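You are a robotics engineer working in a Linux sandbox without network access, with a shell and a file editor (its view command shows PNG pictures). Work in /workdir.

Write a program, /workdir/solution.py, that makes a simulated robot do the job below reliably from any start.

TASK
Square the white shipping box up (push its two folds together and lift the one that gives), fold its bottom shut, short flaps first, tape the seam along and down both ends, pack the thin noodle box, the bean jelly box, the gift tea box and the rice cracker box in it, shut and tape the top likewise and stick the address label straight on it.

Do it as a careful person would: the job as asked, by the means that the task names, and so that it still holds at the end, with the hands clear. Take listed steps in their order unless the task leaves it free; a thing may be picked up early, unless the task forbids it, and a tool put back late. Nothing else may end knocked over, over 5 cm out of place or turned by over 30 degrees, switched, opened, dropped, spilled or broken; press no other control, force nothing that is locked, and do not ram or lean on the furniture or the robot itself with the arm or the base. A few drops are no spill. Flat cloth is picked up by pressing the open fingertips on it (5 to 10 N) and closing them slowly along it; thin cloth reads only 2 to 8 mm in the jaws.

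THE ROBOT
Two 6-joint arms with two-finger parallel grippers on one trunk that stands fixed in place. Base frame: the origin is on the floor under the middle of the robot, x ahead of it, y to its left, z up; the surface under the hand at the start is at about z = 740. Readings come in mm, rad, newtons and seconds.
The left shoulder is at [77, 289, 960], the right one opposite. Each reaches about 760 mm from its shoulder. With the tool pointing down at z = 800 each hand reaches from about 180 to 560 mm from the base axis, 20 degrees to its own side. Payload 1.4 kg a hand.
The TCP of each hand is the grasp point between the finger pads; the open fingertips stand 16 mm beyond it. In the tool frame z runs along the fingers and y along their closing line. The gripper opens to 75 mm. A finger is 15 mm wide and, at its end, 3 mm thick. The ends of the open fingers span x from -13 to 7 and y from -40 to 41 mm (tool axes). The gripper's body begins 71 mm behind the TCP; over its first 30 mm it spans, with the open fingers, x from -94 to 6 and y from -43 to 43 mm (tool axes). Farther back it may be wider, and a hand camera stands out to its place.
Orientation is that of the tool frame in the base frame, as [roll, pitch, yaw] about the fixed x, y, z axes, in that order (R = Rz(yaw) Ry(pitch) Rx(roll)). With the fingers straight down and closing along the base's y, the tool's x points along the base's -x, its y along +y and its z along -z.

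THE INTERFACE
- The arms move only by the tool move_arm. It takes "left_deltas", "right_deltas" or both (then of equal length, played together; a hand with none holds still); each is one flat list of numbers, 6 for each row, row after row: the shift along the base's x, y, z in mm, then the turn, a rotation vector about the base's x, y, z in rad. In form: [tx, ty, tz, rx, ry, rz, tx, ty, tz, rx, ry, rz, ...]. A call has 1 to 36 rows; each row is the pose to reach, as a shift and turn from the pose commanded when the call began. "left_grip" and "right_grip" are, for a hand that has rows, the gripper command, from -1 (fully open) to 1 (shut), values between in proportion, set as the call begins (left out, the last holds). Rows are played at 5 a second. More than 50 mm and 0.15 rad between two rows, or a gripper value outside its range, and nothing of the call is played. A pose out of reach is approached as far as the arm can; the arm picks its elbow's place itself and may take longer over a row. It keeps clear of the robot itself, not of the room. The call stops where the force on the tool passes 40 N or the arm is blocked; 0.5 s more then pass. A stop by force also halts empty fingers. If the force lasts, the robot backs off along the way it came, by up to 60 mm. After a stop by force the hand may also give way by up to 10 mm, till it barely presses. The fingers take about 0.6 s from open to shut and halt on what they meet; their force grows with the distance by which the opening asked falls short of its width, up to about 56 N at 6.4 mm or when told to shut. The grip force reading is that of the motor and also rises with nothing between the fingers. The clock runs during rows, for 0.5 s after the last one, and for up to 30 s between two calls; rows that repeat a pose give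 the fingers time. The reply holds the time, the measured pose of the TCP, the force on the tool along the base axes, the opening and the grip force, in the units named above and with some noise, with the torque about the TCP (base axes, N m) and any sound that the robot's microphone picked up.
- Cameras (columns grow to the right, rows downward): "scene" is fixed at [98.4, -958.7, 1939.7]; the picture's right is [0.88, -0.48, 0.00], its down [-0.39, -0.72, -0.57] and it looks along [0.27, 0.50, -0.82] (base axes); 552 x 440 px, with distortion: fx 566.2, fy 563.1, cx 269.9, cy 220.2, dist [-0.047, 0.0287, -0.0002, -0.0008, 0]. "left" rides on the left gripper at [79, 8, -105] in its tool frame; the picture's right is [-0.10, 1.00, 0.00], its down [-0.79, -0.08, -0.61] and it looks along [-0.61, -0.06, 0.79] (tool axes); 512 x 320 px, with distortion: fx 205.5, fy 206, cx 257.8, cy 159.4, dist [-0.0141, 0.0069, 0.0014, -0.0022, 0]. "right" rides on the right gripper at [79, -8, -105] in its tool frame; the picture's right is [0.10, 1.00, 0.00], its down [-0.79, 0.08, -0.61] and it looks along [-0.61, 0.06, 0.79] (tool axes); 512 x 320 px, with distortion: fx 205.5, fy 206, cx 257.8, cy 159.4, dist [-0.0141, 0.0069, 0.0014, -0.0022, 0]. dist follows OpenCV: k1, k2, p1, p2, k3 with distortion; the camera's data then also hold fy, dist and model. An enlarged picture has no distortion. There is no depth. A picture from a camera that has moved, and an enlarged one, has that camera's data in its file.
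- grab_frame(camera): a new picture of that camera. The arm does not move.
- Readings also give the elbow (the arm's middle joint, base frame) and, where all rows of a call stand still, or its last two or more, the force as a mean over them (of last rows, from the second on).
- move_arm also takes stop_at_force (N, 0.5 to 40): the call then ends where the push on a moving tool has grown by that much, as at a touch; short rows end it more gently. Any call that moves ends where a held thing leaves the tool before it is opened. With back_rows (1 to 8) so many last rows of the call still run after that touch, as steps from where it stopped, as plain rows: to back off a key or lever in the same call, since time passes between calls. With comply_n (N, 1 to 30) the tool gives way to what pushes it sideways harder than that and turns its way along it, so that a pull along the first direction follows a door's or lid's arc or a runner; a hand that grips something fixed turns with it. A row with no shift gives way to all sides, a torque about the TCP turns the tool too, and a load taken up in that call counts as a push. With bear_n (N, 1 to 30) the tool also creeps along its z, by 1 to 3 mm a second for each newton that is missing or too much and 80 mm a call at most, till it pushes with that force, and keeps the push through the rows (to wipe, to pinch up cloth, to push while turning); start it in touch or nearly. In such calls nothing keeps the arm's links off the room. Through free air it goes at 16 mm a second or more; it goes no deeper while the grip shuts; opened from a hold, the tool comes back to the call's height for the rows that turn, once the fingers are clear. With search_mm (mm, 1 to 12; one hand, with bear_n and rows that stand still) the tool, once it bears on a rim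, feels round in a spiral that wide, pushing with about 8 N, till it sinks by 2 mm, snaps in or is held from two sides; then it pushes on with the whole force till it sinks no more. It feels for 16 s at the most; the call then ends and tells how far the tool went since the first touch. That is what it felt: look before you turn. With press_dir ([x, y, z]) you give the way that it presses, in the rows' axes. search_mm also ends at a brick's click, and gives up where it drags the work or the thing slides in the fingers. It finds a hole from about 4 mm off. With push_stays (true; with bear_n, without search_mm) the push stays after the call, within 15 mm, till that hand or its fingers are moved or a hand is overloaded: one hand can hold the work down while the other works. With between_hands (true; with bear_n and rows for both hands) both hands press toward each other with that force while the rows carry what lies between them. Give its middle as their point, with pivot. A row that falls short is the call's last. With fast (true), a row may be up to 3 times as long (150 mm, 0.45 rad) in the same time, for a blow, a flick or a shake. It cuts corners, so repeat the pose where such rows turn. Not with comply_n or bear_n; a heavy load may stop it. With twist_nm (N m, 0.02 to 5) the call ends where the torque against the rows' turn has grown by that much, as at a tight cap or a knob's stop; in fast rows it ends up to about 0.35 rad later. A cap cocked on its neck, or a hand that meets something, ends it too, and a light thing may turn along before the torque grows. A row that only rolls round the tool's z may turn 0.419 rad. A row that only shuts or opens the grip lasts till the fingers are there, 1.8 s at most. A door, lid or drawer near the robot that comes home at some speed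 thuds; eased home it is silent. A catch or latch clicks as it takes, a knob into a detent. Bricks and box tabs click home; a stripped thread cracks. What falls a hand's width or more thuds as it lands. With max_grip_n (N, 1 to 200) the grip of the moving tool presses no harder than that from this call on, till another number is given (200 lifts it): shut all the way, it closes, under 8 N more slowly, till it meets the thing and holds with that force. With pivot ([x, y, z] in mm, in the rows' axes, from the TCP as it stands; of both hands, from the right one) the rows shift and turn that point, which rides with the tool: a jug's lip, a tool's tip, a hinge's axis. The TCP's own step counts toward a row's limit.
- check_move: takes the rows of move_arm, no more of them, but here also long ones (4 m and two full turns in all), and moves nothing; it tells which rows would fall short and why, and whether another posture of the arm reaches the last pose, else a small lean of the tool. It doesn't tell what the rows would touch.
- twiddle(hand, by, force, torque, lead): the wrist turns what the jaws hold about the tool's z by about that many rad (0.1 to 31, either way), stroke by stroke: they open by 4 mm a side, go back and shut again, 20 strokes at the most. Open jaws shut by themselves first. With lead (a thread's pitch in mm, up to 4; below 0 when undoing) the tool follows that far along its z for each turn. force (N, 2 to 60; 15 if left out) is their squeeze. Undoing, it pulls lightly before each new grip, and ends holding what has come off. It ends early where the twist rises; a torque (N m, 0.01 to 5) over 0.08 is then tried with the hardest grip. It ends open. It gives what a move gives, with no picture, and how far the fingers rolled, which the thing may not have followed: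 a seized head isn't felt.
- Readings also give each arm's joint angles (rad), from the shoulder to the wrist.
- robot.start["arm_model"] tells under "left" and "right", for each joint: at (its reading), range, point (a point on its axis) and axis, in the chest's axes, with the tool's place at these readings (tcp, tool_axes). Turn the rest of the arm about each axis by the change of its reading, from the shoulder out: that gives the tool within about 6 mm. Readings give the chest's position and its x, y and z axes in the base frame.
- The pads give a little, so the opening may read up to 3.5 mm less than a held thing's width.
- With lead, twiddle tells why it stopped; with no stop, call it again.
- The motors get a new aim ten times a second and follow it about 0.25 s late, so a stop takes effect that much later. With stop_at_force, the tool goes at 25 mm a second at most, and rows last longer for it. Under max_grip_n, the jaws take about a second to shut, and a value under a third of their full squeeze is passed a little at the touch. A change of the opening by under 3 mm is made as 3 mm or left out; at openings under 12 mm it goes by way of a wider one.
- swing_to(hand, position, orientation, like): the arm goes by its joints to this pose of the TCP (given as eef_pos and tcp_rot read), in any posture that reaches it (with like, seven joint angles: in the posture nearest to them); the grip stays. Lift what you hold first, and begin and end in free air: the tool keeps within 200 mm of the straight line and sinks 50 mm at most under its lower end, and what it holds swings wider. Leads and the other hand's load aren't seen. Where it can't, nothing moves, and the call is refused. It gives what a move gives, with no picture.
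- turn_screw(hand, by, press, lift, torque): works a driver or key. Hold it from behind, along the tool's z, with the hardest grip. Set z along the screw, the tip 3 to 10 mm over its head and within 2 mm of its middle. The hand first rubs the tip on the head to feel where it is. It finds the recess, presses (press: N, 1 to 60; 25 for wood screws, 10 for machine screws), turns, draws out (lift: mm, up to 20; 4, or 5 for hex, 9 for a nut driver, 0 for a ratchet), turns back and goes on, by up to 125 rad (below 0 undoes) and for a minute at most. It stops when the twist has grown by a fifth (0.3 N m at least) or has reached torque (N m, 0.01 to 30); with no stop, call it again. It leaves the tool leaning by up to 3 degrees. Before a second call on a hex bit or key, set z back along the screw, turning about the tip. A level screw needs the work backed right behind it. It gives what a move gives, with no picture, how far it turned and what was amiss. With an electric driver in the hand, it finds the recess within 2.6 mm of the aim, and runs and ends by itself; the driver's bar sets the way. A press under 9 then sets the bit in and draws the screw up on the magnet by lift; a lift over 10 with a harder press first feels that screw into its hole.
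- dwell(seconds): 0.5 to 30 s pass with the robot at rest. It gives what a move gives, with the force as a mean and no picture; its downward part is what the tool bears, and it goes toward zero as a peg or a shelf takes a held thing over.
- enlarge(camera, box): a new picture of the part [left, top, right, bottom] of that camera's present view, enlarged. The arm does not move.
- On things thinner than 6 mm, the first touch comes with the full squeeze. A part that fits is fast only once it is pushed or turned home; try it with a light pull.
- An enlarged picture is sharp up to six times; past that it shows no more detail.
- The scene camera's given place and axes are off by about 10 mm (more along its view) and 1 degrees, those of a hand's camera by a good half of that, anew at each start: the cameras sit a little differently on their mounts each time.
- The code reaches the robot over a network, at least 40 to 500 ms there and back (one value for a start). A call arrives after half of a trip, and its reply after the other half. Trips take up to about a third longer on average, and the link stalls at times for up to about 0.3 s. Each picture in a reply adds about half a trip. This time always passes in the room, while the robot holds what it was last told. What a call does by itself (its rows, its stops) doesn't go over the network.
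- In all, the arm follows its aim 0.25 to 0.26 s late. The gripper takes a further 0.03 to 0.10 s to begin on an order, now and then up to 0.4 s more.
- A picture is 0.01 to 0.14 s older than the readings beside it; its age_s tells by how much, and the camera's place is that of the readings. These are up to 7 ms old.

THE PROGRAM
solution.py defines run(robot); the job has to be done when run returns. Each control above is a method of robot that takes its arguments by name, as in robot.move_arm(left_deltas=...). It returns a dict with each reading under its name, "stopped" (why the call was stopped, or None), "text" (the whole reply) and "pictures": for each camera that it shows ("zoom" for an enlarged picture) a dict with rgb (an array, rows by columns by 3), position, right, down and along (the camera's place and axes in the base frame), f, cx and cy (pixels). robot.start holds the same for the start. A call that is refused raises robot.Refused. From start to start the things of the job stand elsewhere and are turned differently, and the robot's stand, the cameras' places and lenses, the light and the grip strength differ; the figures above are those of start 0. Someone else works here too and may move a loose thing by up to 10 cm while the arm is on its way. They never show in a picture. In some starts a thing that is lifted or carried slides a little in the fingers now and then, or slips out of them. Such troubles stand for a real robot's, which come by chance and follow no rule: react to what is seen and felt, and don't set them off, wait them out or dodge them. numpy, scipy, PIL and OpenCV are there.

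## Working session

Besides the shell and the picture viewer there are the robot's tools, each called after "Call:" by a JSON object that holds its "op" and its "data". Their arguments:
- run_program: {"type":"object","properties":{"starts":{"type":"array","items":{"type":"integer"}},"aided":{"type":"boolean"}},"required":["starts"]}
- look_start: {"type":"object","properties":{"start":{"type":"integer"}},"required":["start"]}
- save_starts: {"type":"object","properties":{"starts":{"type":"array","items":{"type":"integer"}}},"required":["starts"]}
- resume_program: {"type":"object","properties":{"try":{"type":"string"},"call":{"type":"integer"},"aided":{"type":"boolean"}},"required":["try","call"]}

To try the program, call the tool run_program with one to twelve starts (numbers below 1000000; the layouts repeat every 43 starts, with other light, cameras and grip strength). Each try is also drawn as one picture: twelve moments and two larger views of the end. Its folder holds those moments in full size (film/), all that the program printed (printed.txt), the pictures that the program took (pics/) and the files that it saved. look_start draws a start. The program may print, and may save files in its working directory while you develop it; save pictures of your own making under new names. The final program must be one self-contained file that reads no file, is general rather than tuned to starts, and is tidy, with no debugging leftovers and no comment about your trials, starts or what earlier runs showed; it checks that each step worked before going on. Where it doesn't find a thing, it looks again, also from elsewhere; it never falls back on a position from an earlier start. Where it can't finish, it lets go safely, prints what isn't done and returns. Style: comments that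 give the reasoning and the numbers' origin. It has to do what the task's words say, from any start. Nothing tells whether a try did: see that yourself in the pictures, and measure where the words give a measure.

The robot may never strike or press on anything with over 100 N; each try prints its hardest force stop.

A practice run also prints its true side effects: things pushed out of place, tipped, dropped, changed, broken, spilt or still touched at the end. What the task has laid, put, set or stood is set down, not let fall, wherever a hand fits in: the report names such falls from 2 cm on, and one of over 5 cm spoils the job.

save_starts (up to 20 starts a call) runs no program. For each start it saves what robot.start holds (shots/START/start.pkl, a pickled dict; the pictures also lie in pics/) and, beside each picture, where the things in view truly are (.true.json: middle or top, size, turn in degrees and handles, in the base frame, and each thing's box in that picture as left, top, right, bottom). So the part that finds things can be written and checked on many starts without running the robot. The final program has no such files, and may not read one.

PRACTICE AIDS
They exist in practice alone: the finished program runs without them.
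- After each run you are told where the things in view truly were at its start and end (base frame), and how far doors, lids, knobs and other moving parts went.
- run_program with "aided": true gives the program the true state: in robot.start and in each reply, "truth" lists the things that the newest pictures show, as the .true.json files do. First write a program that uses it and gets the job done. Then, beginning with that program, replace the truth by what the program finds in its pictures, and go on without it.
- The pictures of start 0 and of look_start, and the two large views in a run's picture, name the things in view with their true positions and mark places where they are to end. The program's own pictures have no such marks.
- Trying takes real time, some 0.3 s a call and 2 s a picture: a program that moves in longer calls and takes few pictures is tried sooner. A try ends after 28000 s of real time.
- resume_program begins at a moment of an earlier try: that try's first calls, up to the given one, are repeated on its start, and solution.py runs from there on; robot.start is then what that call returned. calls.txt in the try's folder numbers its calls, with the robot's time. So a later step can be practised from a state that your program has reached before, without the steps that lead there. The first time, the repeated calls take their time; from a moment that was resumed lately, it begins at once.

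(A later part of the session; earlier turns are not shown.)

```bash
cd /workdir && cat src/survey.py && cat dev2.py dry2.py solution.py
```

```text
from vision import *

# ---------------------------------------------------------------- the job

# Joint angles (degrees) at which a hand is out of the other's way and its camera shows the working place.
WATCH = {'left': (-15, -20, 95, 70, 70, -45), 'right': (-55, 10, 85, 70, 45, -100)}
# Postures, all 120 mm or more over the table, that turn every joint widely and between them show the whole table.
TOUR = {'left': [(-65, 5, 115, 45, 40, -100), (10, 25, 145, -60, 55, -80), (10, 10, 115, -10, 45, -85), (5, -20, 150, 10, 90, -45),
                 (40, 0, 125, 40, 130, -100), (25, 20, 95, 55, 120, -70), (10, 50, 25, 70, 85, -60), (10, 50, 60, 70, 50, -20),
                 (10, 5, 135, 15, 35, 70), (10, 15, 120, 70, 70, 15), (-50, 30, 105, 75, 55, -35), (5, 20, 110, 75, 40, -95)],
        'right': [(-35, 15, 160, -65, 70, -70), (-35, 0, 160, -50, 55, -70), (-15, 45, 80, 40, 145, -90), (-15, 15, 100, 60, 130, -95),
                  (50, 20, 120, 70, 110, -15), (55, 35, 100, 35, 145, -100), (50, -5, 150, -10, 135, 90), (30, 35, 75, 75, 105, 90),
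                  (-50, 20, 130, 75, 45, 65), (-30, 30, 100, 65, 50, 95), (-20, 15, 130, 65, 35, -55), (-45, 45, 70, 60, 35, -95)]}

# Further postures from which to look for a thing that the hands at rest do not see.
ASIDE = {'left': [(10, -15, 85, 65, 100, -50), (10, 25, 60, 70, 70, -20)], 'right': [(-25, -10, 75, 65, 80, -85), (-45, 30, 50, 70, 100, 0)]}

# The carton's states: its outer size, and the axis (1: across, 2: upward) along which it can still shear.
TUBE, STANDING, BOTTOM_UP, LYING = ((247, 274, 177), 2), ((247, 177, 274), 1), ((247, 177, 189.5), 0), ((247, 189.5, 177), 0)
OPEN, SHUT = ((247, 177, 189.5), 0), ((247, 177, 104.5), 0)


class Block:
    """Something box-shaped on the table. u is its long axis, v = z x u."""

    def __init__(self, pose, size):
        self.c, self.yaw, self.size = vec(pose[0], pose[1], TABLE), pose[2], vec(*size)
        self.u, self.v = turn(Z, self.yaw).T[:2]

    def at(self, along, across=0.0, up=0.0):
        """A point measured from the middle of the top."""
        return self.c + along * self.u + across * self.v + (self.size[2] + up) * Z

    def distance(self, points):
        d = np.abs((points - self.c) @ np.c_[self.u, self.v, Z]) - self.size * [0.5, 0.5, 1]
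        return np.linalg.norm(np.maximum(d, 0), axis=-1) + np.minimum(d.max(-1), 0)

    def outline(self):
        s = np.linspace(-0.5, 0.5, 11)
        rim = np.array([(a, b) for a in s for b in s if max(abs(a), abs(b)) == 0.5]) * self.size[:2]
        return self.c + rim @ np.array([self.u, self.v])


class Survey(Robot):
    def look(self, *hands):
        views = []
        for h in hands or HANDS:
            picture = self.call('grab_frame', camera=h)['pictures'][h]
            views.append(View(picture, h, self.arm, {k: self.joints(k) for k in HANDS}, {k: self.gap(k) for k in HANDS}))
        return views

    def rest(self, *hands):
        hands = hands or HANDS
        self.swing(**{h: np.radians(WATCH[h]) for h in hands}, hold=1, grip={h: 1 for h in hands})

    def tour(self):
        views = []
        for h in HANDS:
            for posture in TOUR[h]:
                self.swing(**{h: np.radians(posture)}, hold=2)
                views += self.look(h)
            self.rest(h)
        return views

    def survey(self):
        """Calibrates the arms on the flat carton and finds everything on the table."""
        self.rest()
        for _ in range(3):                      # again if the carton was moved meanwhile
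            views = self.look()
            wide = lambda view: search(FLAT, [view], grid((420, -180), 260, 14), range(-135, -44, 6), slack=9)
            first = max((best_match(FLAT, [view], wide(view), **UNCALIBRATED) for view in views), key=lambda m: m.score)
            views += self.tour()
            pose, agreed = calibrate(self.arm, views, first.pose[:3])
            if all(sum(view.hand == h for view in agreed) >= 8 for h in HANDS):
                break
        else:
            raise Trouble('the flat carton is not to be seen')
        self.take_stock(pose, views)

    def take_stock(self, flat, views):
        self.flat = flat
        self.edge = table_edge(views, flat)
        self.gun = self.find_gun(views)
        self.label = self.find_label(views)
        self.goods = {name: self.find_item(name, views) for name in GOODS}

    def find(self, what, finder, views, good=0.5):
        """The pose that finder(views) gives; where it is not sure, the hands look from elsewhere."""
        for more in (self.look, self.look_aside, None):
            match = finder(views)
            self.note('   find', what, match and (match.pose[:4], match.hits, match.seen))  #dev
            if match and match.hits >= 20 and match.share >= good:
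                return match.pose
            if more:
                self.rest()
                views = more()
        raise Trouble(f'{what} is not to be seen')

    def look_aside(self):
        views = self.look()
        for h in HANDS:
            for posture in ASIDE[h]:
                self.swing(**{h: np.radians(posture)}, hold=2)
                views += self.look(h)
            self.rest(h)
        return views

    def find_flat(self):
        return self.find('the flat carton', lambda views: around(FLAT, views, self.flat, 0.75), self.look(), 0.65)[:3]

    def find_gun(self, views, near=None):
        anywhere = lambda views: locate(GUN, views, 40, range(-60, 91, 8), reach=125, allowed=lambda p: p[1] < -330)
        return self.find('the tape gun', lambda views: (near is not None and nearby(GUN, views, near, 0.55)) or anywhere(views), views)[:3]

    def find_label(self, views):
        anywhere = lambda views: locate(LABEL, views, 75, range(-60, 61, 8), RED, 70, lambda p: p[0] > 380 and -250 < p[1] < 330)
        return self.find('the label', anywhere, views)[:3]

    def find_item(self, name, views):
        size, channel = GOODS[name]
        shape = Shape(channel, cuboid(size), 8)
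        anywhere = lambda views: locate(shape, views, size[2] / 2, range(0, 180, 12), allowed=lambda p: p[0] > self.edge and p[1] > -330)
        return Block(self.find('the ' + name, anywhere, views), size)

    def find_box(self, state, guess):
        size, leans = state
        shape = Shape(white, cuboid(size), 14, sided=False, leans=leans or 1)
        self.note('box', truth=True)  #dev
        pose = self.find('the carton', lambda views: around(shape, views, guess, 0.6, (-12, 0, 12) if leans else (0,)), self.look(), 0.4)
        box = Block(pose, size)
        box.shear = pose[3]
        return box
"""development wrapper for the src modules"""
import sys; sys.path.insert(0,'/workdir/src')
from steps1 import *
import pickle, os, time, traceback
np.set_printoptions(precision=1,suppress=True,linewidth=220)
_log=[None]
def log(*a):
    if _log[0] is None: _log[0]=open('log.txt','a')
    print(*a,file=_log[0],flush=True)
def dev(Base):
  class Dev(Base):
    def __init__(s,robot,state=None):
        if state is None: s.calls=0; s.truth={}; Base.__init__(s,robot); s.see(robot.start); s.scene=robot.start['pictures']['scene']
        else: s.__dict__.update(pickle.load(open(state,'rb'))); s.robot=robot
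        s.shots=0
    def see(s,r):
        s.fresh=set()
        for t in r.get('truth') or []: k=t['name'].replace('white shipping ',''); s.truth[k]=t; s.fresh.add(k)
    def call(s,name,**a):
        r=Base.call(s,name,**a); s.calls+=1; s.see(r)
        for l in r['text'].split('\n'):
            if l.startswith('heard'): log('   ~',l,'call',s.calls)
        if name=='move_arm':
            with open('moves.txt','a') as f:
                w=[x for x in traceback.extract_stack() if '/src/steps' in x.filename or 'survey' in x.filename][-1:]
                print(s.calls,s.now['clock'],*[f'{x.name}:{x.lineno}' for x in w],*[f"{h[0]} tip={s.tip(h)} d={s.read_pose(h)[0]-s.told[h][0]} F={s.force(h)} g={s.gap(h)}" for h in HANDS if h+'_deltas' in a],r['stopped'] or '',file=f)
        if name in ('grab_frame','enlarge'):
            pic=dict(r['pictures']['zoom' if name=='enlarge' else a['camera']]); pic['cam']=a['camera']
            pic['tag']='>'.join(f.name for f in traceback.extract_stack()[:-1] if '/src/' in f.filename and f.name not in ('look','<listcomp>'))[-40:]
            pic['state']={k:v for k,v in s.now.items() if k not in ('pictures','arm_model')}; pic['truth']=dict(s.truth); pic['fresh']=s.fresh; pic['error']={h:s.arm[h].error for h in HANDS}; pic['load']={h:s.arm[h].load for h in HANDS}; pic['call']=s.calls
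            pickle.dump(pic,open(f'shot{s.shots:03d}.pkl','wb')); s.shots+=1
        return r
    def save(s,name):
        pickle.dump({k:v for k,v in s.__dict__.items() if k!='robot'},open(name+'.ck','wb')); log('## checkpoint',name,'call',s.calls,'t',s.now['clock'])
    def note(s,*a,truth=False,look=False,zoom=None):
        log(f"[{s.calls} {s.now['clock']:.0f}s]",*[round(x,2) if isinstance(x,float) else x for x in a])
        if look: s.look()
        if truth:
            s.zoom(zoom if zoom is not None else vec(*getattr(s,'station',(400,-250))[:2],820),520); s.angles()
    def rep(s,tag='',hs=HANDS):
        for h in ([hs] if isinstance(hs,str) else hs):
            p,R=s.pose(h); g,G=s.goal(h)
            log(f"{tag} t={s.now['clock']} {h[0]} tip={s.tip(h)} e={p-g} er={np.degrees(logm(R@G.T))} F={s.force(h)} g={s.gap(h)}")
    def shot(s,cam='scene'): s.call('grab_frame',camera=cam)
    def zoom(s,p,size=300):
        c=s.scene; d=np.array(p)-c['position']; z=d@c['along']; u=c['cx']+c['f']*(d@c['right'])/z; v=c['cy']+c['f']*(d@c['down'])/z; k=size/2*c['f']/z
        s.call('enlarge',camera='scene',box=[int(x) for x in (max(0,u-k*1.25),max(0,v-k),min(552,u+k*1.25),min(440,v+k))])
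    def angles(s,tag=''):
        log('   ang',tag,' '.join(f"{k.replace('box ','').replace(' flap','').replace(' bottom','B').replace(' top','T').replace(' wall','W')}={t['now']:.0f}" for k,t in sorted(s.truth.items()) if 'now' in t and k in s.fresh),
            *[(k,t.get('centre',t.get('top')),t['yaw'],t.get('tilt')) for k,t in s.truth.items() if k in s.fresh and k=='box'])
  return Dev
def resumed(Base,robot,run):
    """the state after the tour of an earlier try, from its saved pictures"""
    b=dev(Base)(robot,f'/workdir/runs/{run}/tour.ck'); D=pickle.load(open(f'/workdir/runs/{run}/survey.pkl','rb'))
    for h in HANDS: b.arm[h].error=D['error'][h]
    b.flat,b.edge,b.gun,b.label=D['flat'],D['edge'],D['blue tape gun'][:3],D['address label'][:3]; b.goods={k:Block(D[k],GOODS[k][0]) for k in GOODS}
    return b
"""dry run with perfectly following arms; finders return what was expected. usage: dry2.py function [runs]"""
import sys,os,traceback; sys.path.insert(0,'/workdir'); os.chdir('/tmp')
from dev2 import *
import dev2
dev2._log[0]=sys.stdout
def make(Base,run,verbose=False):
    b=resumed(Base,None,run); seen={}; b.tight=seen; b.time=0
    C=type(b)
    def play(s,tracks,grip=None,**o):
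        s.time+=max(len(t) for t in tracks.values())/5+0.9
        for h,t in tracks.items():
            s.aim[h],s.push[h]=t[-1]; q=np.zeros(7); q[Arm.JOINTS]=t[-1][0]; s.now[h+'_joint angles']=q
            if grip and h in grip: s.now[h+'_finger_gap']=max(s.fake_gap if o else 0,37.5*(1-grip[h]))
            r=s.arm[h].range; Q=np.array([x[0] for x in t]); room=np.minimum(Q-r[:,0],r[:,1]-Q).min(0)
            w=[f'{f.name}:{f.lineno}' for f in traceback.extract_stack() if 'steps' in f.filename or 'survey' in f.filename][-1]
            if room.min()<0.05: seen[w,h[0],'j%d'%(room.argmin()+1)]=round(float(room.min()),2)
            if hasattr(s,'label'):
                for q in Q[::2]:
                    B=np.vstack(s.arm[h].parts(q,s.gap(h))[:7]); O=s.obstacles()+(gun_blocks(s.gun) if 'gun' not in w and not s.arm['right'].load[0] else [])
                    for k,o_ in enumerate(O):
                        d=(o_.distance(B[:,:3])-B[:,3]).min()
                        if d<3: seen[w,h[0],'hit%d'%k]=min(seen.get((w,h[0],'hit%d'%k),9),round(float(d)))
                    P=np.vstack(s.arm[h].parts(q,s.gap(h))[2:7]); d=(P[:,2]-P[:,3]).min()-TABLE
                    if d<8: seen[w,h[0],'table']=min(seen.get((w,h[0],'table'),9),round(float(d)))
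                    d=np.maximum(P[:,0]-P[:,3]-130,P[:,2]-P[:,3]-900).min()
                    if d<5: seen[w,h[0],'platform']=min(seen.get((w,h[0],'platform'),9),round(float(d)))
    C.play=play; C.look=lambda s,*a:[]; C.save=lambda *a:None; b.fake_gap=21
    C.note=lambda s,*a,**k:verbose and print('  ',*a)
    C.find_gun=lambda s,v,near=None:near
    C.find_flat=lambda s:s.flat
    def fb(s,state,guess): x=Block(guess,state[0]); x.shear=0; return x
    C.find_box=fb
    d0,s0=C.drag,C.slide
    def drag(s,sh): d0(s,sh); s.flat=s.flat+[sh[0],sh[1],0]
    def slide(s,how): s0(s,how); s.flat=s.station.copy()
    C.drag,C.slide=drag,slide
    return b
if __name__=='__main__':
    import solution
    for n in sys.argv[1:] or (0,4,7,9,11,14):
        b=make(solution.BASE,f'064_start{n}',len(sys.argv)==2); t=time.time()
        try: solution.job(b); print(n,'ok',round(b.time),b.station,b.tight,round(time.time()-t))
        except Exception: print(n,traceback.format_exc()[-500:],b.tight)
import sys; sys.path.insert(0,'/workdir')
from dev2 import *
BASE=Opening
def job(b):
    b.choose_station(); b.home=b.gun; b.parking=b.choose_parking(); b.shift_gun([b.parking]); b.save('parked')
    b.square(); b.save('squared')
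    b.tumble((-33,35),183,168,-10,8); b.box=b.find_box(STANDING,b.station); b.save('standing')
def run(robot):
    b=dev(BASE)(robot); b.survey(); b.save('survey'); job(b)
```

```bash
cd /workdir && cat src/steps1.py
```

```text
from survey import *

LONG, WIDE = 240.0, 170.0           # the carton between its creases; the card adds 3.5 mm all round
SIDE = {'left': -1, 'right': 1}


def part_of(pose, offset, size):
    """The block that lies at `offset` in the frame of a thing with this pose."""
    return Block(np.r_[pose[:2] + turn(Z, pose[2])[:2, :2] @ offset, pose[2]], size)


def flat_block(pose):
    return part_of(pose, (85, 0), (416, 274, 14))


def gun_blocks(pose):
    return [part_of(pose, (-90, -18), (128, 22, 45)), part_of(pose, (38, 9), (100, 100, 58)), part_of(pose, (110, -25), (88, 75, 58))]


def apart(some, others):
    return min(min(a.distance(b.outline()).min(), b.distance(a.outline()).min()) for a in some for b in others)


def poking(toward, lean, swing=0.0):
    """Fingers leaning `lean` degrees, their tips' edge level, pointing `toward` but turned `swing` degrees away from the robot."""
    away = cross(Z, toward) * np.sign(cross(Z, toward)[0])
    ahead = cosd(swing) * toward + sind(swing) * away
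    return tool(sind(lean) * ahead - cosd(lean) * Z, sind(swing) * toward - cosd(swing) * away)


# The outline of the shut fingers: points on their four edges, from the tip up (tool axes).
SHUT_FINGERS = np.array([(x, s * (3 + 0.33 * d), -d) for d in range(0, 50, 2) for s in (-1, 1)
                         for x in (6, -np.interp(d, [0, 24, 38, 52], [7, 22, 33, 50]))])


def against(p, n, R, edge):
    """The pose in which the shut fingers, their tip beside p, touch a wall that faces n and ends at the height `edge`."""
    points = SHUT_FINGERS @ R.T
    return by_tip(p - (points[points[:, 2] <= edge - p[2]] @ n).min() * n, R)


def raised(pose, by):
    return pose[0] + by * Z, pose[1]


class GunHold:
    """A grip on the gun's handle, `along` mm from the gun's middle, the fingers leaning toward the roll."""
    WEIGHT, CENTRE, ROLLER = 4.7, vec(22, -3, 29), vec(141.5, -50.5, 29)

    def __init__(self, along, lean, camera):
        self.grip = vec(along, -18, 29)
        self.axes = tool(sind(lean) * X - cosd(lean) * Z, camera * X)          # the tool's axes in the gun's

    def in_tool(self, point):
        return (point - self.grip) @ self.axes

    def lying(self, gun, up=0.0, tilt=0.0):
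        """The hand's pose at a gun that lies on the table."""
        G = turn(Z, gun[2])
        return vec(gun[0], gun[1], TABLE + up) + G @ self.grip, G @ turn(X, tilt) @ self.axes

    def rolling(self, roller, backward, lean, push=0 * Z):
        """The hand's pose with the roller at this point and the gun upright, its top leaning away from `backward`."""
        down = -cosd(lean) * Z - sind(lean) * backward
        side = cross(-Z, backward)
        R = np.c_[down, cross(side, down), side] @ self.axes
        return roller - R @ self.in_tool(self.ROLLER), R, push


# Only with the camera toward the roll do the wrist's limits allow taping; the gun has to be parked to suit that grip.
TAPING = GunHold(-53, 18, 1)


class Opening(Survey):
    def obstacles(self):
        feeder = part_of(self.label, (14, 0), (143, 120, 76))           # with the label's overhang
        return [feeder] + list(self.goods.values())

    def outward(self, h, p, lean, x=None):
        """Fingers leaning away from the arm's foot, which lengthens its reach."""
        ahead = unit((p - self.arm[h].base) * [1, 1, 0])
        return tool(sind(lean) * ahead - cosd(lean) * Z, -ahead - Z if x is None else x)

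    def spare(self, h, pose, blocks, gap=0.0):
        """How far the arm, with its hand at this pose, stays from the blocks."""
        balls = np.vstack(self.arm[h].parts(self.arm[h].posture(pose)[0], gap)[:7])
        return min((block.distance(balls[:, :3]) - balls[:, 3]).min() for block in blocks)

    def above(self, h, pose, height):
        """A pose at this height over the table, drawn in toward the arm's foot as far as its reach demands."""
        inward = unit((self.arm[h].base - pose[0]) * [1, 1, 0])
        for back in range(0, 200, 15):
            high = (pose[0] * [1, 1, 0] + (TABLE + height) * Z + back * inward, pose[1])
            if self.room(h, [high]) > 0.1:
                break
        return high

    # ------------------------------------------------------------ making room

    def choose_station(self):
        """Where the carton is worked on: near the table's edge, and clear of the things on the left."""
        x = float(np.clip(self.edge + 135, 375, 450))
        rims = [block.outline() + [0, -block.size[2] / 2, 0] for block in self.obstacles()]     # tall things need more room
        y = min([-220] + [p[1] - 178 for p in np.vstack(rims) if abs(p[0] - x) < 165])
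        self.station = vec(x, max(y, -300), -90)

    def choose_parking(self):
        """A pose for the gun, right of the carton, in which the taping grip can take it."""
        keep_off = [flat_block(self.flat), part_of(self.station, (110, 0), (466, 274, 14))]
        spots = []
        for out in (475, 450, 425):
            for bearing in range(-70, -39, 3):
                for yaw in bearing + vec(76, 84, 92):
                    grip = self.arm['right'].base + turn(Z, bearing) @ (out * X)
                    gun = np.r_[(grip - turn(Z, yaw) @ TAPING.grip)[:2], yaw]
                    if gun[0] + 22 > self.edge + 35:                    # its weight well on the table
                        spots.append((min(apart(gun_blocks(gun), keep_off), 45) - abs(bearing + 55) / 3 - (yaw - bearing) / 5, gun))
        for _, gun in sorted(spots, key=lambda spot: -spot[0]):
            if self.room('right', [TAPING.lying(gun, up) for up in (0, 150)]) > 0.12:
                return gun
        raise Trouble('there is no place to park the tape gun')

    def take_gun(self, hold, tilt=0.0):
        """Grips the gun where it lies. Returns False if it is not as expected, so that the caller plans anew."""
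        at = lambda up: hold.lying(self.gun, up, tilt)
        self.swing(right=self.above('right', at(0), 150), hold=1, grip={'right': -0.7})
        before, self.gun = self.gun, self.find_gun(self.look('right'), self.gun)
        if np.abs(self.gun - before)[:3].max() > 10:
            return False
        self.move(right=at(45))
        self.settle(right=at(45))
        self.move(right=at(2), speed=50)
        self.grip('right', 1, 6, max_grip_n=200)
        if not 14 < self.gap('right') < 28:                             # the handle is 22 mm thick
            self.grip('right', -0.7)
            self.move(right=at(60))
            return False
        self.arm['right'].load = (hold.WEIGHT, hold.in_tool(hold.CENTRE))
        return True

    def lay_gun(self, hold, gun):
        self.move(right=hold.lying(gun, 22))
        self.settle(right=hold.lying(gun, 22), within=3, tries=1)
        self.move(right=hold.lying(gun, 2), speed=40)
        self.arm['right'].load, self.arm['right'].works_at = (0.0, 0 * Z), TIP * Z
        self.move(right=hold.lying(gun, 1))
        self.grip('right', -0.7)
        self.move(right=[hold.lying(gun, 45), self.above('right', hold.lying(gun), 150)], hold=1)
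        self.gun = gun

    def shift_gun(self, targets):
        """Carries the gun, just off the table, to the first of the targets that is in reach."""
        for _ in range(4):
            way = lambda target, hold, tilt: [hold.lying(self.gun, 0, tilt), hold.lying(self.gun, 45, tilt), hold.lying(target), hold.lying(target, 45)]
            target, hold, tilt = self.choose('right', way, [(target, GunHold(-72, lean, -1), tilt) for tilt in (0, -6, -12, -18)
                                                            for target in targets for lean in (0, 15, 30, 43)], 0.1)
            self.note('shift gun', self.gun, target, hold.axes[:, 2], tilt)  #dev
            if self.take_gun(hold, tilt):
                self.move(right=hold.lying(self.gun, 24, tilt), speed=60)
                self.lay_gun(hold, target)
                self.gun = self.find_gun(self.look('right'), target)
                self.note('gun lies', self.gun, truth=True)  #dev
                if np.linalg.norm(self.gun[:2] - target[:2]) < 15 and abs(self.gun[2] - target[2]) < 6:
                    return
        raise Trouble('the tape gun does not go where it should')

    def drag(self, shift):
        """Draws the flat carton along with the fingertips on top; they slip by 30 per cent of their way."""
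        start = flat_block(self.flat).at(-20)
        end = start + 1.4 * shift + 6 * unit(shift)
        at = lambda p, lean, push=0 * Z: (*by_tip(p, self.outward('right', start, lean)), push)
        lean, = self.choose('right', lambda lean: [at(start + 60 * Z, lean), at(start, lean), at(end, lean)], [(0,), (12,), (24,)])
        push = 2 * unit(shift) - 5 * Z
        self.swing(right=at(start + 90 * Z, lean)[:2], grip={'right': -1})
        self.move(right=[at(start + 10 * Z, lean), at(start - 2 * Z, lean, -5 * Z), at(start - 2 * Z, lean, push), at(end - 2 * Z, lean, push),
                         at(end, lean), at(end + 60 * Z, lean)], speed=70)

    def left_stop(self, flat, how, off=0.0, up=0.0, push=0.0):
        """The left fingertips at the left fold; on the table they press down, so that they do not ride over it."""
        block = flat_block(flat)
        tip = block.c - (208 + off) * block.u + up * Z
        return (*by_tip(tip, poking(block.u, *how)), push * block.u - (up <= 0) * (2 + push / 5) * Z)

    def left_lean(self, *flats):
        way = lambda *how: [self.left_stop(flat, how, *at) for flat in flats for at in ((10, 60), (-15, 0))]
        return self.choose('left', way, [(30, 0), (32, 25), (32, 45), (38, 25), (38, 45), (46, 25)])

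    def slide(self, how):
        """Holds the flat carton lightly between its two folds, and slides it to the station."""
        def right(lean, flat, off=0.0, up=0.0, push=0.0):
            block = flat_block(flat)
            p = block.c + 208 * block.u + 3 * Z
            p, R = against(p, block.u, self.outward('right', p, lean, -block.u), TABLE + 13)
            return p + off * block.u + up * Z, R, -push * block.u

        flats = np.linspace(self.flat, self.station, 5)
        lean, = self.choose('right', lambda a: [right(a, flats[0], 10, 50)] + [right(a, flat) for flat in flats], [(a,) for a in range(0, 45, 8)])
        both = lambda flat, off=0.0, up=0.0, push=0.0: dict(left=self.left_stop(flat, how, off, up + 3, push), right=right(lean, flat, off, up, push))
        self.swing(**{h: self.above(h, pose, 110) for h, pose in both(self.flat, 10).items()}, grip={'left': 1, 'right': 1})
        self.move(**both(self.flat, 9, 15))
        self.move(**both(self.flat, 9, 0), speed=50)
        self.settle(**both(self.flat, 9, 0), within=1.5, tries=2)
        way = [both(self.flat, -2)] + [both(flat, -2, 0, 3) for flat in flats] + [both(self.station, 10), both(self.station, 15, 80)]
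        self.move(**{h: [w[h] for w in way] for h in HANDS}, speed=60)

    def lay_out(self):
        """Brings the flat carton to the station."""
        for _ in range(6):
            self.rest('right')
            self.flat = self.find_flat()
            how = self.left_lean(self.flat, self.station)
            free = self.spare('left', self.left_stop(self.flat, how, 10), self.obstacles())
            miss = np.abs(self.flat - self.station)
            self.note('flat', self.flat, self.station, how, round(free), truth=True)  #dev
            if free > 5 and miss[:2].max() < 15 and miss[2] < 4:
                return
            if free > 5:
                self.slide(how)
                self.rest('left')
            else:
                self.drag((30 - free) * flat_block(self.flat).u)
        raise Trouble('the flat carton does not slide to the working place')

    # ------------------------------------------------------------ squaring

    def right_fold(self, flat, how, angle, off=0.0, push=0.0, up=0.0):
        """The right fingertips on the right fold when the carton has opened to this angle."""
        block = flat_block(flat)
        steep = np.interp(angle, [2, 70, 90, 110], [1, 35, 60, 75])     # along the diagonal at first, then from above
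        out = cosd(steep) * block.u + sind(steep) * Z
        corner = block.c + (38 + WIDE * cosd(angle)) * block.u + (2.5 + WIDE * sind(angle) + up) * Z
        return (*by_tip(corner + off * out, poking(-block.u, *how)), -push * out)

    def crack_open(self, height):
        """Pushes the two folds together and lifts the right one. Returns how the hands stand, or None if it stayed flat.

        height: of the right fingertips over the table. They have to meet the crease itself: 2 mm higher they
        slip over the fold, lower they only push the under layer."""
        flat = self.flat.copy()
        lean = self.left_lean(flat)
        how = self.choose('right', lambda *how: [self.right_fold(flat, how, a, 12) for a in (2, 50, 90, 140)], [(20, 0), (20, 15), (22, 30)], 0.1)
        stop, fold = (lambda *a: self.left_stop(flat, lean, *a)), (lambda *a, **k: self.right_fold(flat, how, *a, **k))
        self.swing(left=stop(10, 90)[:2], right=fold(2, 9, up=90)[:2], grip={'left': 1, 'right': 1})
        self.move(left=stop(10, 20), right=fold(2, 9, up=12))
        self.move(left=stop(10, -1), right=fold(2, 9, up=-13), speed=40)
        crease = self.tip('right')[2] + height
        up = crease - TABLE - 8.4
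        for _ in range(8):
            self.move(right=fold(2, 6, up=up), speed=40)
            miss = crease - self.tip('right')[2]
            if abs(miss) < 0.5:
                break
            up += 0.8 * miss
        self.note('crease', crease, _, miss)  #dev
        self.move(left=stop(-14, -1), speed=20)                         # pushes the carton on to the right fingertips
        flat[:2] += 5 * flat_block(flat).u[:2]
        self.move(left=stop(0, -1, 5), right=fold(2, push=5, up=up))
        self.move(left=stop(0, -1, 11), right=fold(5, push=11), hold=1)
        span = lambda: np.linalg.norm(self.tip('right') - self.tip('left'))
        before = span()
        if before > 390:
            self.move(left=[stop(0, -1, push) for push in (22, 22, 22, 11, 11)],
                      right=[fold(a, push=push) for a, push in ((7, 22), (17, 22), (17, 22), (20, 11), (36, 11))], speed=50, hold=1)
        self.note('span', before, before - span(), truth=True)  #dev
        if 10 < before - span() < 35:                                   # open to 38 degrees, the diagonal is 22 mm shorter
            return stop, fold
        self.move(left=stop(0, -2, 3), right=fold(20, push=3), speed=60)
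        self.move(left=[stop(8, 30), stop(8, 90)], right=[fold(15, 30), fold(15, 30, up=60)], speed=50)
        return None

    def square(self):
        """Opens the flat carton to a tube, and bends it on to its stop: it springs back by about 45 degrees."""
        for height in (8.6, 7.8, 9.3, 8.4, 7.0, 10.0):
            self.lay_out()
            hands = self.crack_open(height)
            if hands:
                break
            self.rest()
        else:
            raise Trouble('the flat carton does not open')
        stop, fold = hands
        self.move(left=stop(0, -2, 5), right=[fold(a, push=6) for a in (45, 58, 70, 82)], speed=70)
        self.move(left=stop(0, -1, 1), right=fold(93, push=9))
        self.move(left=[stop(12, 15), stop(45, 90), stop(160, 170)])
        self.move(right=[fold(a, push=7) for a in (105, 120, 134)], speed=60, hold=10)
        self.note('over', truth=True)  #dev
        self.move(right=[fold(a, push=push) for a, push in ((120, 4), (105, 2), (92, 0))] + [fold(85, 25), fold(85, 70)], speed=60)
        self.rest()
        self.box = self.find_box(TUBE, self.flat)

    def tumble(self, pinch, high, low, ahead, bias=0.0):
        """Tips the carton a quarter turn away from the robot: pinched off its middle by its ends, it swings by its own weight.

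        pinch: across and height of the fingertips; they rise to `high`, go `ahead` of the station and sink to `low`.
        bias: how much higher the right ones take it."""
        box, station = self.box, Block(self.station, (0, 0, 0))

        def at(h, how, p, u, off=0.0, push=0.0):
            inward = -SIDE[h] * u
            return (*by_tip(p - (LONG / 2 + 4 + off) * inward, poking(inward, *how)), push * inward)

        start = {h: box.c + pinch[0] * box.v + (pinch[1] + SIDE[h] * bias / 2) * Z for h in HANDS}
        top = station.at(0, ahead, high)
        end = station.at(0, ahead, low)
        over = lambda p: p * [1, 1, 0] + (TABLE + 200) * Z
        how = {h: self.choose(h, lambda *how: [at(h, how, over(start[h]), box.u, 50), at(h, how, start[h], box.u), at(h, how, top, station.u),
                                               at(h, how, over(end), station.u, 50)],
                              [(a, s) for s in (0, 20, 35) for a in (38, 46, 54)]) for h in HANDS}
        taking = lambda *a, **k: {h: at(h, how[h], start[h], box.u, *a, **k) for h in HANDS}
        both = lambda p, *a, **k: {h: at(h, how[h], p, station.u, *a, **k) for h in HANDS}
        self.swing(**{h: at(h, how[h], over(start[h]), box.u, 50)[:2] for h in HANDS}, grip={'left': 1, 'right': 1})
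        self.note('before tumble', look=True)  #dev
        self.move(**taking(12))
        self.settle(**taking(12))
        self.move(**taking(-6), speed=30)
        self.move(**taking(push=8))
        self.note('pinch', truth=True)  #dev
        self.move(**both(top, push=8), speed=60, hold=6)
        self.note('top', truth=True)  #dev
        self.move(**both(end, push=8), speed=30)
        self.move(**{h: [both(end)[h], both(end, 30)[h]] for h in HANDS}, speed=60)
        self.move(**both(over(end), 50))
        self.rest()
```

```bash
cd /workdir && cat job2.py shut.py gun.py
```

```text
from gun import *

class Box:
    """Where the squared carton stands: the middle of its footprint, its long axis (to the right) and the height of its shut flaps."""
    def __init__(self, c, u, top):
        self.c, self.top = vec(c[0], c[1], TABLE), top
        self.u = unit(vec(u[0], u[1], 0)) * (1 if u[1] < 0 else -1)
        self.v = cross(Z, self.u)
    def at(self, along, across=0.0, up=0.0):
        return self.c + along * self.u + across * self.v + (self.top + up) * Z

# The outline of the shut fingers: points on their four edges, from the tip up (tool axes).
FINGERS = np.array([(x, s * (3 + 0.33 * d), TIP - d) for d in range(0, 50, 2) for s in (-1, 1)
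                    for x in (6, -np.interp(d, [0, 24, 38, 52], [7, 22, 33, 50]))])

def against(p, n, R, edge):
    """The pose in which the fingers, their tip beside p, touch a wall that faces n and ends at the height `edge`."""
    points = (FINGERS - TIP * Z) @ R.T
    return by_tip(p - (points[points[:, 2] <= edge - p[2]] @ n).min() * n, R)

class Job2(Job):
    def outward(self, h, p, lean, swing=0.0, x=None):
        """Fingers leaning away from the arm's foot, which lengthens its reach."""
        ahead = turn(Z, swing) @ unit((p - self.arm[h].base) * [1, 1, 0])
        return tool(sind(lean) * ahead - cosd(lean) * Z, -ahead - Z if x is None else x)

    def find_box(self, top):
        self.shot(); T = {t['name'].replace('white shipping ', ''): t for t in self.now['truth']}; self.angles()
        P = lambda k: vec(*T[k]['centre'])
        if 'box left wall' in T and 'box right wall' in T: c, u = (P('box left wall') + P('box right wall')) / 2, P('box right wall') - P('box left wall')
        elif 'box' in T and 'box back wall' in T: c, u = (P('box') + P('box back wall')) / 2, turn(Z, T['box']['yaw'])[:, 0]
        elif 'box' in T:
            u = turn(Z, T['box']['yaw'])[:, 0]; c = min((P('box') + k * 87 * cross(Z, u) for k in (1, -1)), key=lambda c: np.hypot(c[0] - 400, c[1] + 250))
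        else: c, u = vec(*T['box inside']['top']), turn(Z, T['box inside']['yaw'])[:, 0]
        log('   box', c, round(heading(u), 1))
        return Box(c, u, top)

    def rest(self, left=False, right=False):
        self.swing(left=(vec(330, 250, 1000), tool(-Z + 0.4 * X, -X)) if left else None,
                   right=(vec(150, -640, 1000), tool(-Z + 0.4 * unit(0.26 * X - Y), Y - 0.26 * X)) if right else None)

    def spin(self, box, to, yaw):
        """Turns the shut box clockwise by about a quarter: the hands push opposite walls, each near the corner that leads."""
        n = max((box.u, box.v, -box.u, -box.v), key=lambda d: d @ turn(Z, 170)[:, 0])
        half, lever = (LONG / 2 + 2, 55) if abs(n @ box.u) > 0.9 else (WIDE / 2 + 4, 85)
        by = -((heading(n) - yaw) % 180)
        log('spin by', by)
        def at(h, lean, s, off=0.0, up=0.0):
            out = turn(Z, s * by) @ n * (1 if h == 'left' else -1)
            p = box.at(0, 0, -22) + s * (to - box.c) + half * out + lever * cross(out, Z)
            R = self.outward(h, p, lean, x=None if h == 'left' else -out)
            p, R = against(p, out, R, TABLE + box.top)
            return p + off * out + up * Z, R
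        steps = np.linspace(0, 1, 7)
        way = lambda h, lean: [at(h, lean, 0, 18, 50), at(h, lean, 0, 18)] + [at(h, lean, s) for s in steps] + [at(h, lean, 1, 18), at(h, lean, 1, 18, 50)]
        ways = {h: way(h, *self.choose(h, lambda a: way(h, a), [(a,) for a in leans])) for h, leans in (('left', (40, 50, 60, 70)), ('right', (0, 10, 20, 30, 40)))}
        self.swing(**{h: w[0] for h, w in ways.items()}, grip={'left': 1, 'right': 1})
        self.move(**{h: w[1:] for h, w in ways.items()}, speed=70)

    def press(self, box, push, up=0.0, across=0.0, along=-55.0):
        R = tool(sind(55) * box.u - cosd(55) * Z, -Z)
        return (*by_tip(box.at(along, across, 4.5 + up), R), -push * Z)

    def stroke(self, box, end):
        u = box.u
        gun = lambda along, up, lean, push=0 * Z: gunpose(box.at(along, 0, up), u, lean, push)
        self.swing(right=gun(190, -30, 25)[:2]); self.move(right=gun(150, -52, 25), speed=60); self.settle(right=gun(150, -52, 25)[:2])
        self.move(right=gun(134, -52, 25), speed=30)
        self.move(right=[gun(134, -52, 25, -6.5 * u), gun(134, -5, 25, -6.5 * u), gun(134, 8, 25, -4 * u), gun(132, 22, 25, -1 * u)], speed=25)
        self.move(right=[gun(118, 22, 15), gun(108, 17, 10), gun(105, 14, 5, -5 * Z), gun(20, 12, 0, -7 * Z)], speed=35)
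        self.move(left=[self.press(box, 0), self.press(box, 0, 50), self.press(box, 0, 60, along=-220)]); self.rest(left=True)
        self.move(right=gun(end, 12, 0, -7 * Z), speed=40)
        for lean in (15, 25, 32, 38):
            self.move(right=gun(end, 12, lean, -6 * Z)); log('lean', lean)
        self.move(right=[gun(end, 12, 35), gun(end, 60, 20), gun(220, 60, 15)], speed=120)

    def lay_gun(self, at=(460, -657, 769), yaw=8):
        G = turn(Z, yaw); p = vec(*at) + G @ vec(-58, -18, 0)
        R = tool(sind(A) * G[:, 0] - cosd(A) * Z, x=G[:, 0])
        self.swing(right=(p + 150 * Z, R)); self.move(right=(p + 25 * Z, R)); self.move(right=(p + 3 * Z, R), speed=40)
        a = self.arm['right']; a.load = (0.0, 0 * Z); a.works_at = TIP * Z
        self.move(right=(p + 2 * Z, R)); self.grip('right', -0.7); self.move(right=(p + 130 * Z, R))
        self.truth['blue tape gun'] = {'centre': at, 'yaw': yaw}
    def fetch_gun(self):
        self.shot(); t = self.truth['blue tape gun']; log('gun', t['centre'], t['yaw'])
        G = turn(Z, t['yaw']); p = vec(*t['centre'][:2], 769) + G @ vec(-58, -18, 0)
        R = tool(sind(A) * G[:, 0] - cosd(A) * Z, x=G[:, 0])
        self.swing(right=(p + 130 * Z, R), grip={'right': -0.7})
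        self.move(right=(p + 40 * Z, R)); self.settle(right=(p + 40 * Z, R)); self.move(right=(p + 2 * Z, R), speed=50)
        self.grip('right', 1, 6); a = self.arm['right']; a.load = (4.7, GT @ vec(80, 15, 0)); a.works_at = ROLLER
        self.move(right=(p + 150 * Z, R), speed=80)

    def tumble(self, pinch, u, high, low, ahead):
        """Tips the carton a quarter turn away from the robot. pinch: the point midway between the fingertips."""
        v = cross(Z, u)
        def at(h, lean, swing, p, off=0.0, push=0.0):
            inward = u if h == 'left' else -u
            return (*by_tip(p - (LONG / 2 + 4 + off) * inward, poking(inward, lean, swing)), push * inward)
        top = pinch * [1, 1, 0] + ahead * v + (TABLE + high) * Z
        end = top + (low - high) * Z
        above = lambda p: p * [1, 1, 0] + (TABLE + 200) * Z
        how = {h: self.choose(h, lambda a, s: [at(h, a, s, above(pinch), 50), at(h, a, s, pinch), at(h, a, s, top), at(h, a, s, above(end), 50)],
                              [(a, s) for s in (0, 20, 35) for a in (38, 46, 54)]) for h in HANDS}
        log('tumble', how)
        both = lambda *a, **k: {h: at(h, *how[h], *a, **k) for h in HANDS}
        poses = lambda *a, **k: {h: w[:2] for h, w in both(*a, **k).items()}
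        self.swing(**poses(above(pinch), 50), grip={'left': 1, 'right': 1})
        self.move(**both(pinch, 10)); self.settle(**poses(pinch, 10))
        self.move(**both(pinch, -6), speed=30); self.move(**both(pinch, push=8)); self.rep('pinch')
        self.move(**both(top, push=8), speed=60, hold=4); self.rep('top'); self.shot(); self.angles()
        self.move(**both(end, push=8), speed=30)
        self.move(**{h: [both(end)[h], both(end, 30)[h]] for h in HANDS}, speed=60); self.shot(); self.angles()
        self.move(**both(above(end), 50))
from pack import *
class Job4(Job3):
    def shut(self, box):
        u, v = box.u, box.v
        def flap(out, R, angle, push, off, beside, radius, thick):
            along, normal = cosd(angle) * Z - sind(angle) * out, cosd(angle) * out + sind(angle) * Z
            return (*by_tip(box.at(0, 0, -5.5) + LONG / 2 * out + beside + radius * along + (off + thick) * normal, R), -push * normal)
        RL = tool(-Z + np.tan(np.radians(57)) * u + np.tan(np.radians(8)) * v, -Z)
        RB = lambda lean, out: turn(u, out) @ tool(-sind(lean) * u - cosd(lean) * Z, Z)
        left = lambda a, push=0, off=0: flap(-u, RL, a, push, off, -20 * v, np.interp(a, [45, 90], [72, 46]), np.interp(a, [0, 70, 90], [12, 8, 5]))
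        right = lambda a, push=0, off=0, r=None: flap(u, leaning(u, 0, np.interp(a, [0, 90], [20, 10])), a, push, off, -37.5 * u - 10 * v,
                                                      r or np.interp(a, [0, 45, 90], [70, 68, 55]), 2)
        bridge = lambda up, push: (*by_tip(box.at(0, -10, up - 3.5), leaning(u, 0, 10 + max(0, up) / 8)), -push * Z)
        stop_left = lambda off, up=0: by_tip(box.at(-125 - off, 0, up - 30), RL)
        stop_right = lambda off, up=0: by_tip(box.at(126 + off, -20, up - 21), RB(36, 22))
        def held(side, angle, back=0, down=0):
            T = turn(side * u, angle); R = T @ tool(sind(82) * u - cosd(82) * Z, -Z)
            return box.at(0, side * 87, -2) + T @ (66 * Z - 103 * u) - back * R[:, 2], R, -down * Z
        near = lambda up, push, across: (*by_tip(box.at(50, across, 2.5 + up), RB(25, 25)), -push * Z)
        def rep(tag): self.shot(); self.angles(tag)
        fold = [(15, 0), (27, 2), (45, 3), (65, 3.5), (80, 3.5), (96, 3.5)]
        self.swing(left=left(0, 0, 70)[:2], right=stop_right(70, 110), grip={'left': 1, 'right': 1})
        self.move(left=left(0, 0, 30), right=stop_right(40)); self.move(right=stop_right(-1), speed=50)
        self.move(left=[left(*w) for w in fold], speed=50); self.move(left=[left(70, 0), left(45, 0, 10), left(10, 0, 35)], speed=80)
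        self.move(left=stop_left(35), right=[stop_right(35), stop_right(80, 40)]); self.move(left=stop_left(-1), speed=50)
        self.swing(right=right(0, 0, 110, 105)[:2], grip={'right': -1}); self.move(right=[right(0, 0, 30, 105), right(5, 0, 25)])
        self.move(right=[right(*w) for w in fold], speed=50); rep('right')
        self.move(left=[stop_left(30), left(10, 0, 35), left(45, 0, 8)]); self.move(left=[left(*w) for w in ((65, 3.5), (80, 4), (100, 4))], speed=50)
        self.move(right=[bridge(3, 2), bridge(-12, 5)], speed=40)
        self.move(left=[left(70, 0, 5), left(40, 0, 60)], speed=80); rep('bridge')
        for side in (-1, 1):
            self.move(left=held(side, 0, 70), grip={'left': -0.2}); self.move(left=held(side, 0), speed=60); self.grip('left', 1, max_grip_n=200); self.rep('held', 'left')
            self.move(left=[held(side, a, 0, 3) for a in (10, 25, 40)], spin=0.4)
            if side < 0:
                self.move(right=[bridge(0, 0), bridge(120, 0)], speed=100); self.rest(right=True)
            self.move(left=[held(side, a, 0, 3) for a in (55, 66, 75)], spin=0.4); rep('75')
            self.move(left=[held(side, a, 0, 1) for a in (60, 42)]); self.grip('left', 0); self.move(left=held(side, 42, 70))
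        rep('tent')
        self.move(left=self.press(box, 0, 110, 15, -70), grip={'left': -1})
        self.swing(right=near(100, 0, -70)[:2], grip={'right': 1})
        self.move(right=[near(75, 0, -62), near(55, 2, -52), near(25, 5, -42), near(0, 11, -38)], speed=50)
        self.move(left=[self.press(box, push, up, across, -70) for up, push, across in ((70, 0, 18), (50, 3, 15), (25, 6, 6), (0, 10, 0))], speed=50)
        self.move(left=self.press(box, 18, along=-70), right=near(0, 0, -38)); self.move(right=near(90, 0, -60))
        self.move(left=self.press(box, 10, along=-70), grip={'left': 0.0}); self.move(left=self.press(box, 20, along=-65)); self.rest(right=True); rep('shut')
    def fetch_gun(self):
        self.grip('right', -0.7, 1, max_grip_n=200); Job3.fetch_gun(self)
from job import *
A=18; GX=-53
GT=np.c_[vec(cosd(A),0,sind(A)),vec(0,-1,0),vec(sind(A),0,-cosd(A))]   # gun axes in tool axes
ROLLER=GT@vec(141.5-GX,-32.5,0)
def gunpose(c,s,lean,F=np.zeros(3)):
    gx=-cosd(lean)*Z-sind(lean)*s; gz=cross(-Z,s); gy=cross(gz,gx)
    R=np.c_[gx,gy,gz]@GT.T
    return c-R@ROLLER,R,F
def fetch(b,at=(460,-657,769),yaw=2):
    G=turn(Z,yaw); c=vec(*at); p=c+G@vec(-58,-18,0)
    R=turn(Z,6)@tool(sind(A)*G[:,0]-cosd(A)*Z,x=G[:,0])
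    b.swing(right=(p+130*Z,R),grip={'right':-0.7})
    b.move(right=(p+40*Z,R)); b.settle(right=(p+40*Z,R)); b.move(right=(p+2*Z,R),speed=50)
    b.grip('right',1,6); a=b.arm['right']; a.load=(4.7,GT@vec(80,15,0)); a.works_at=ROLLER
    b.move(right=(p+170*Z,R),speed=80); b.rep('lifted','right')
```

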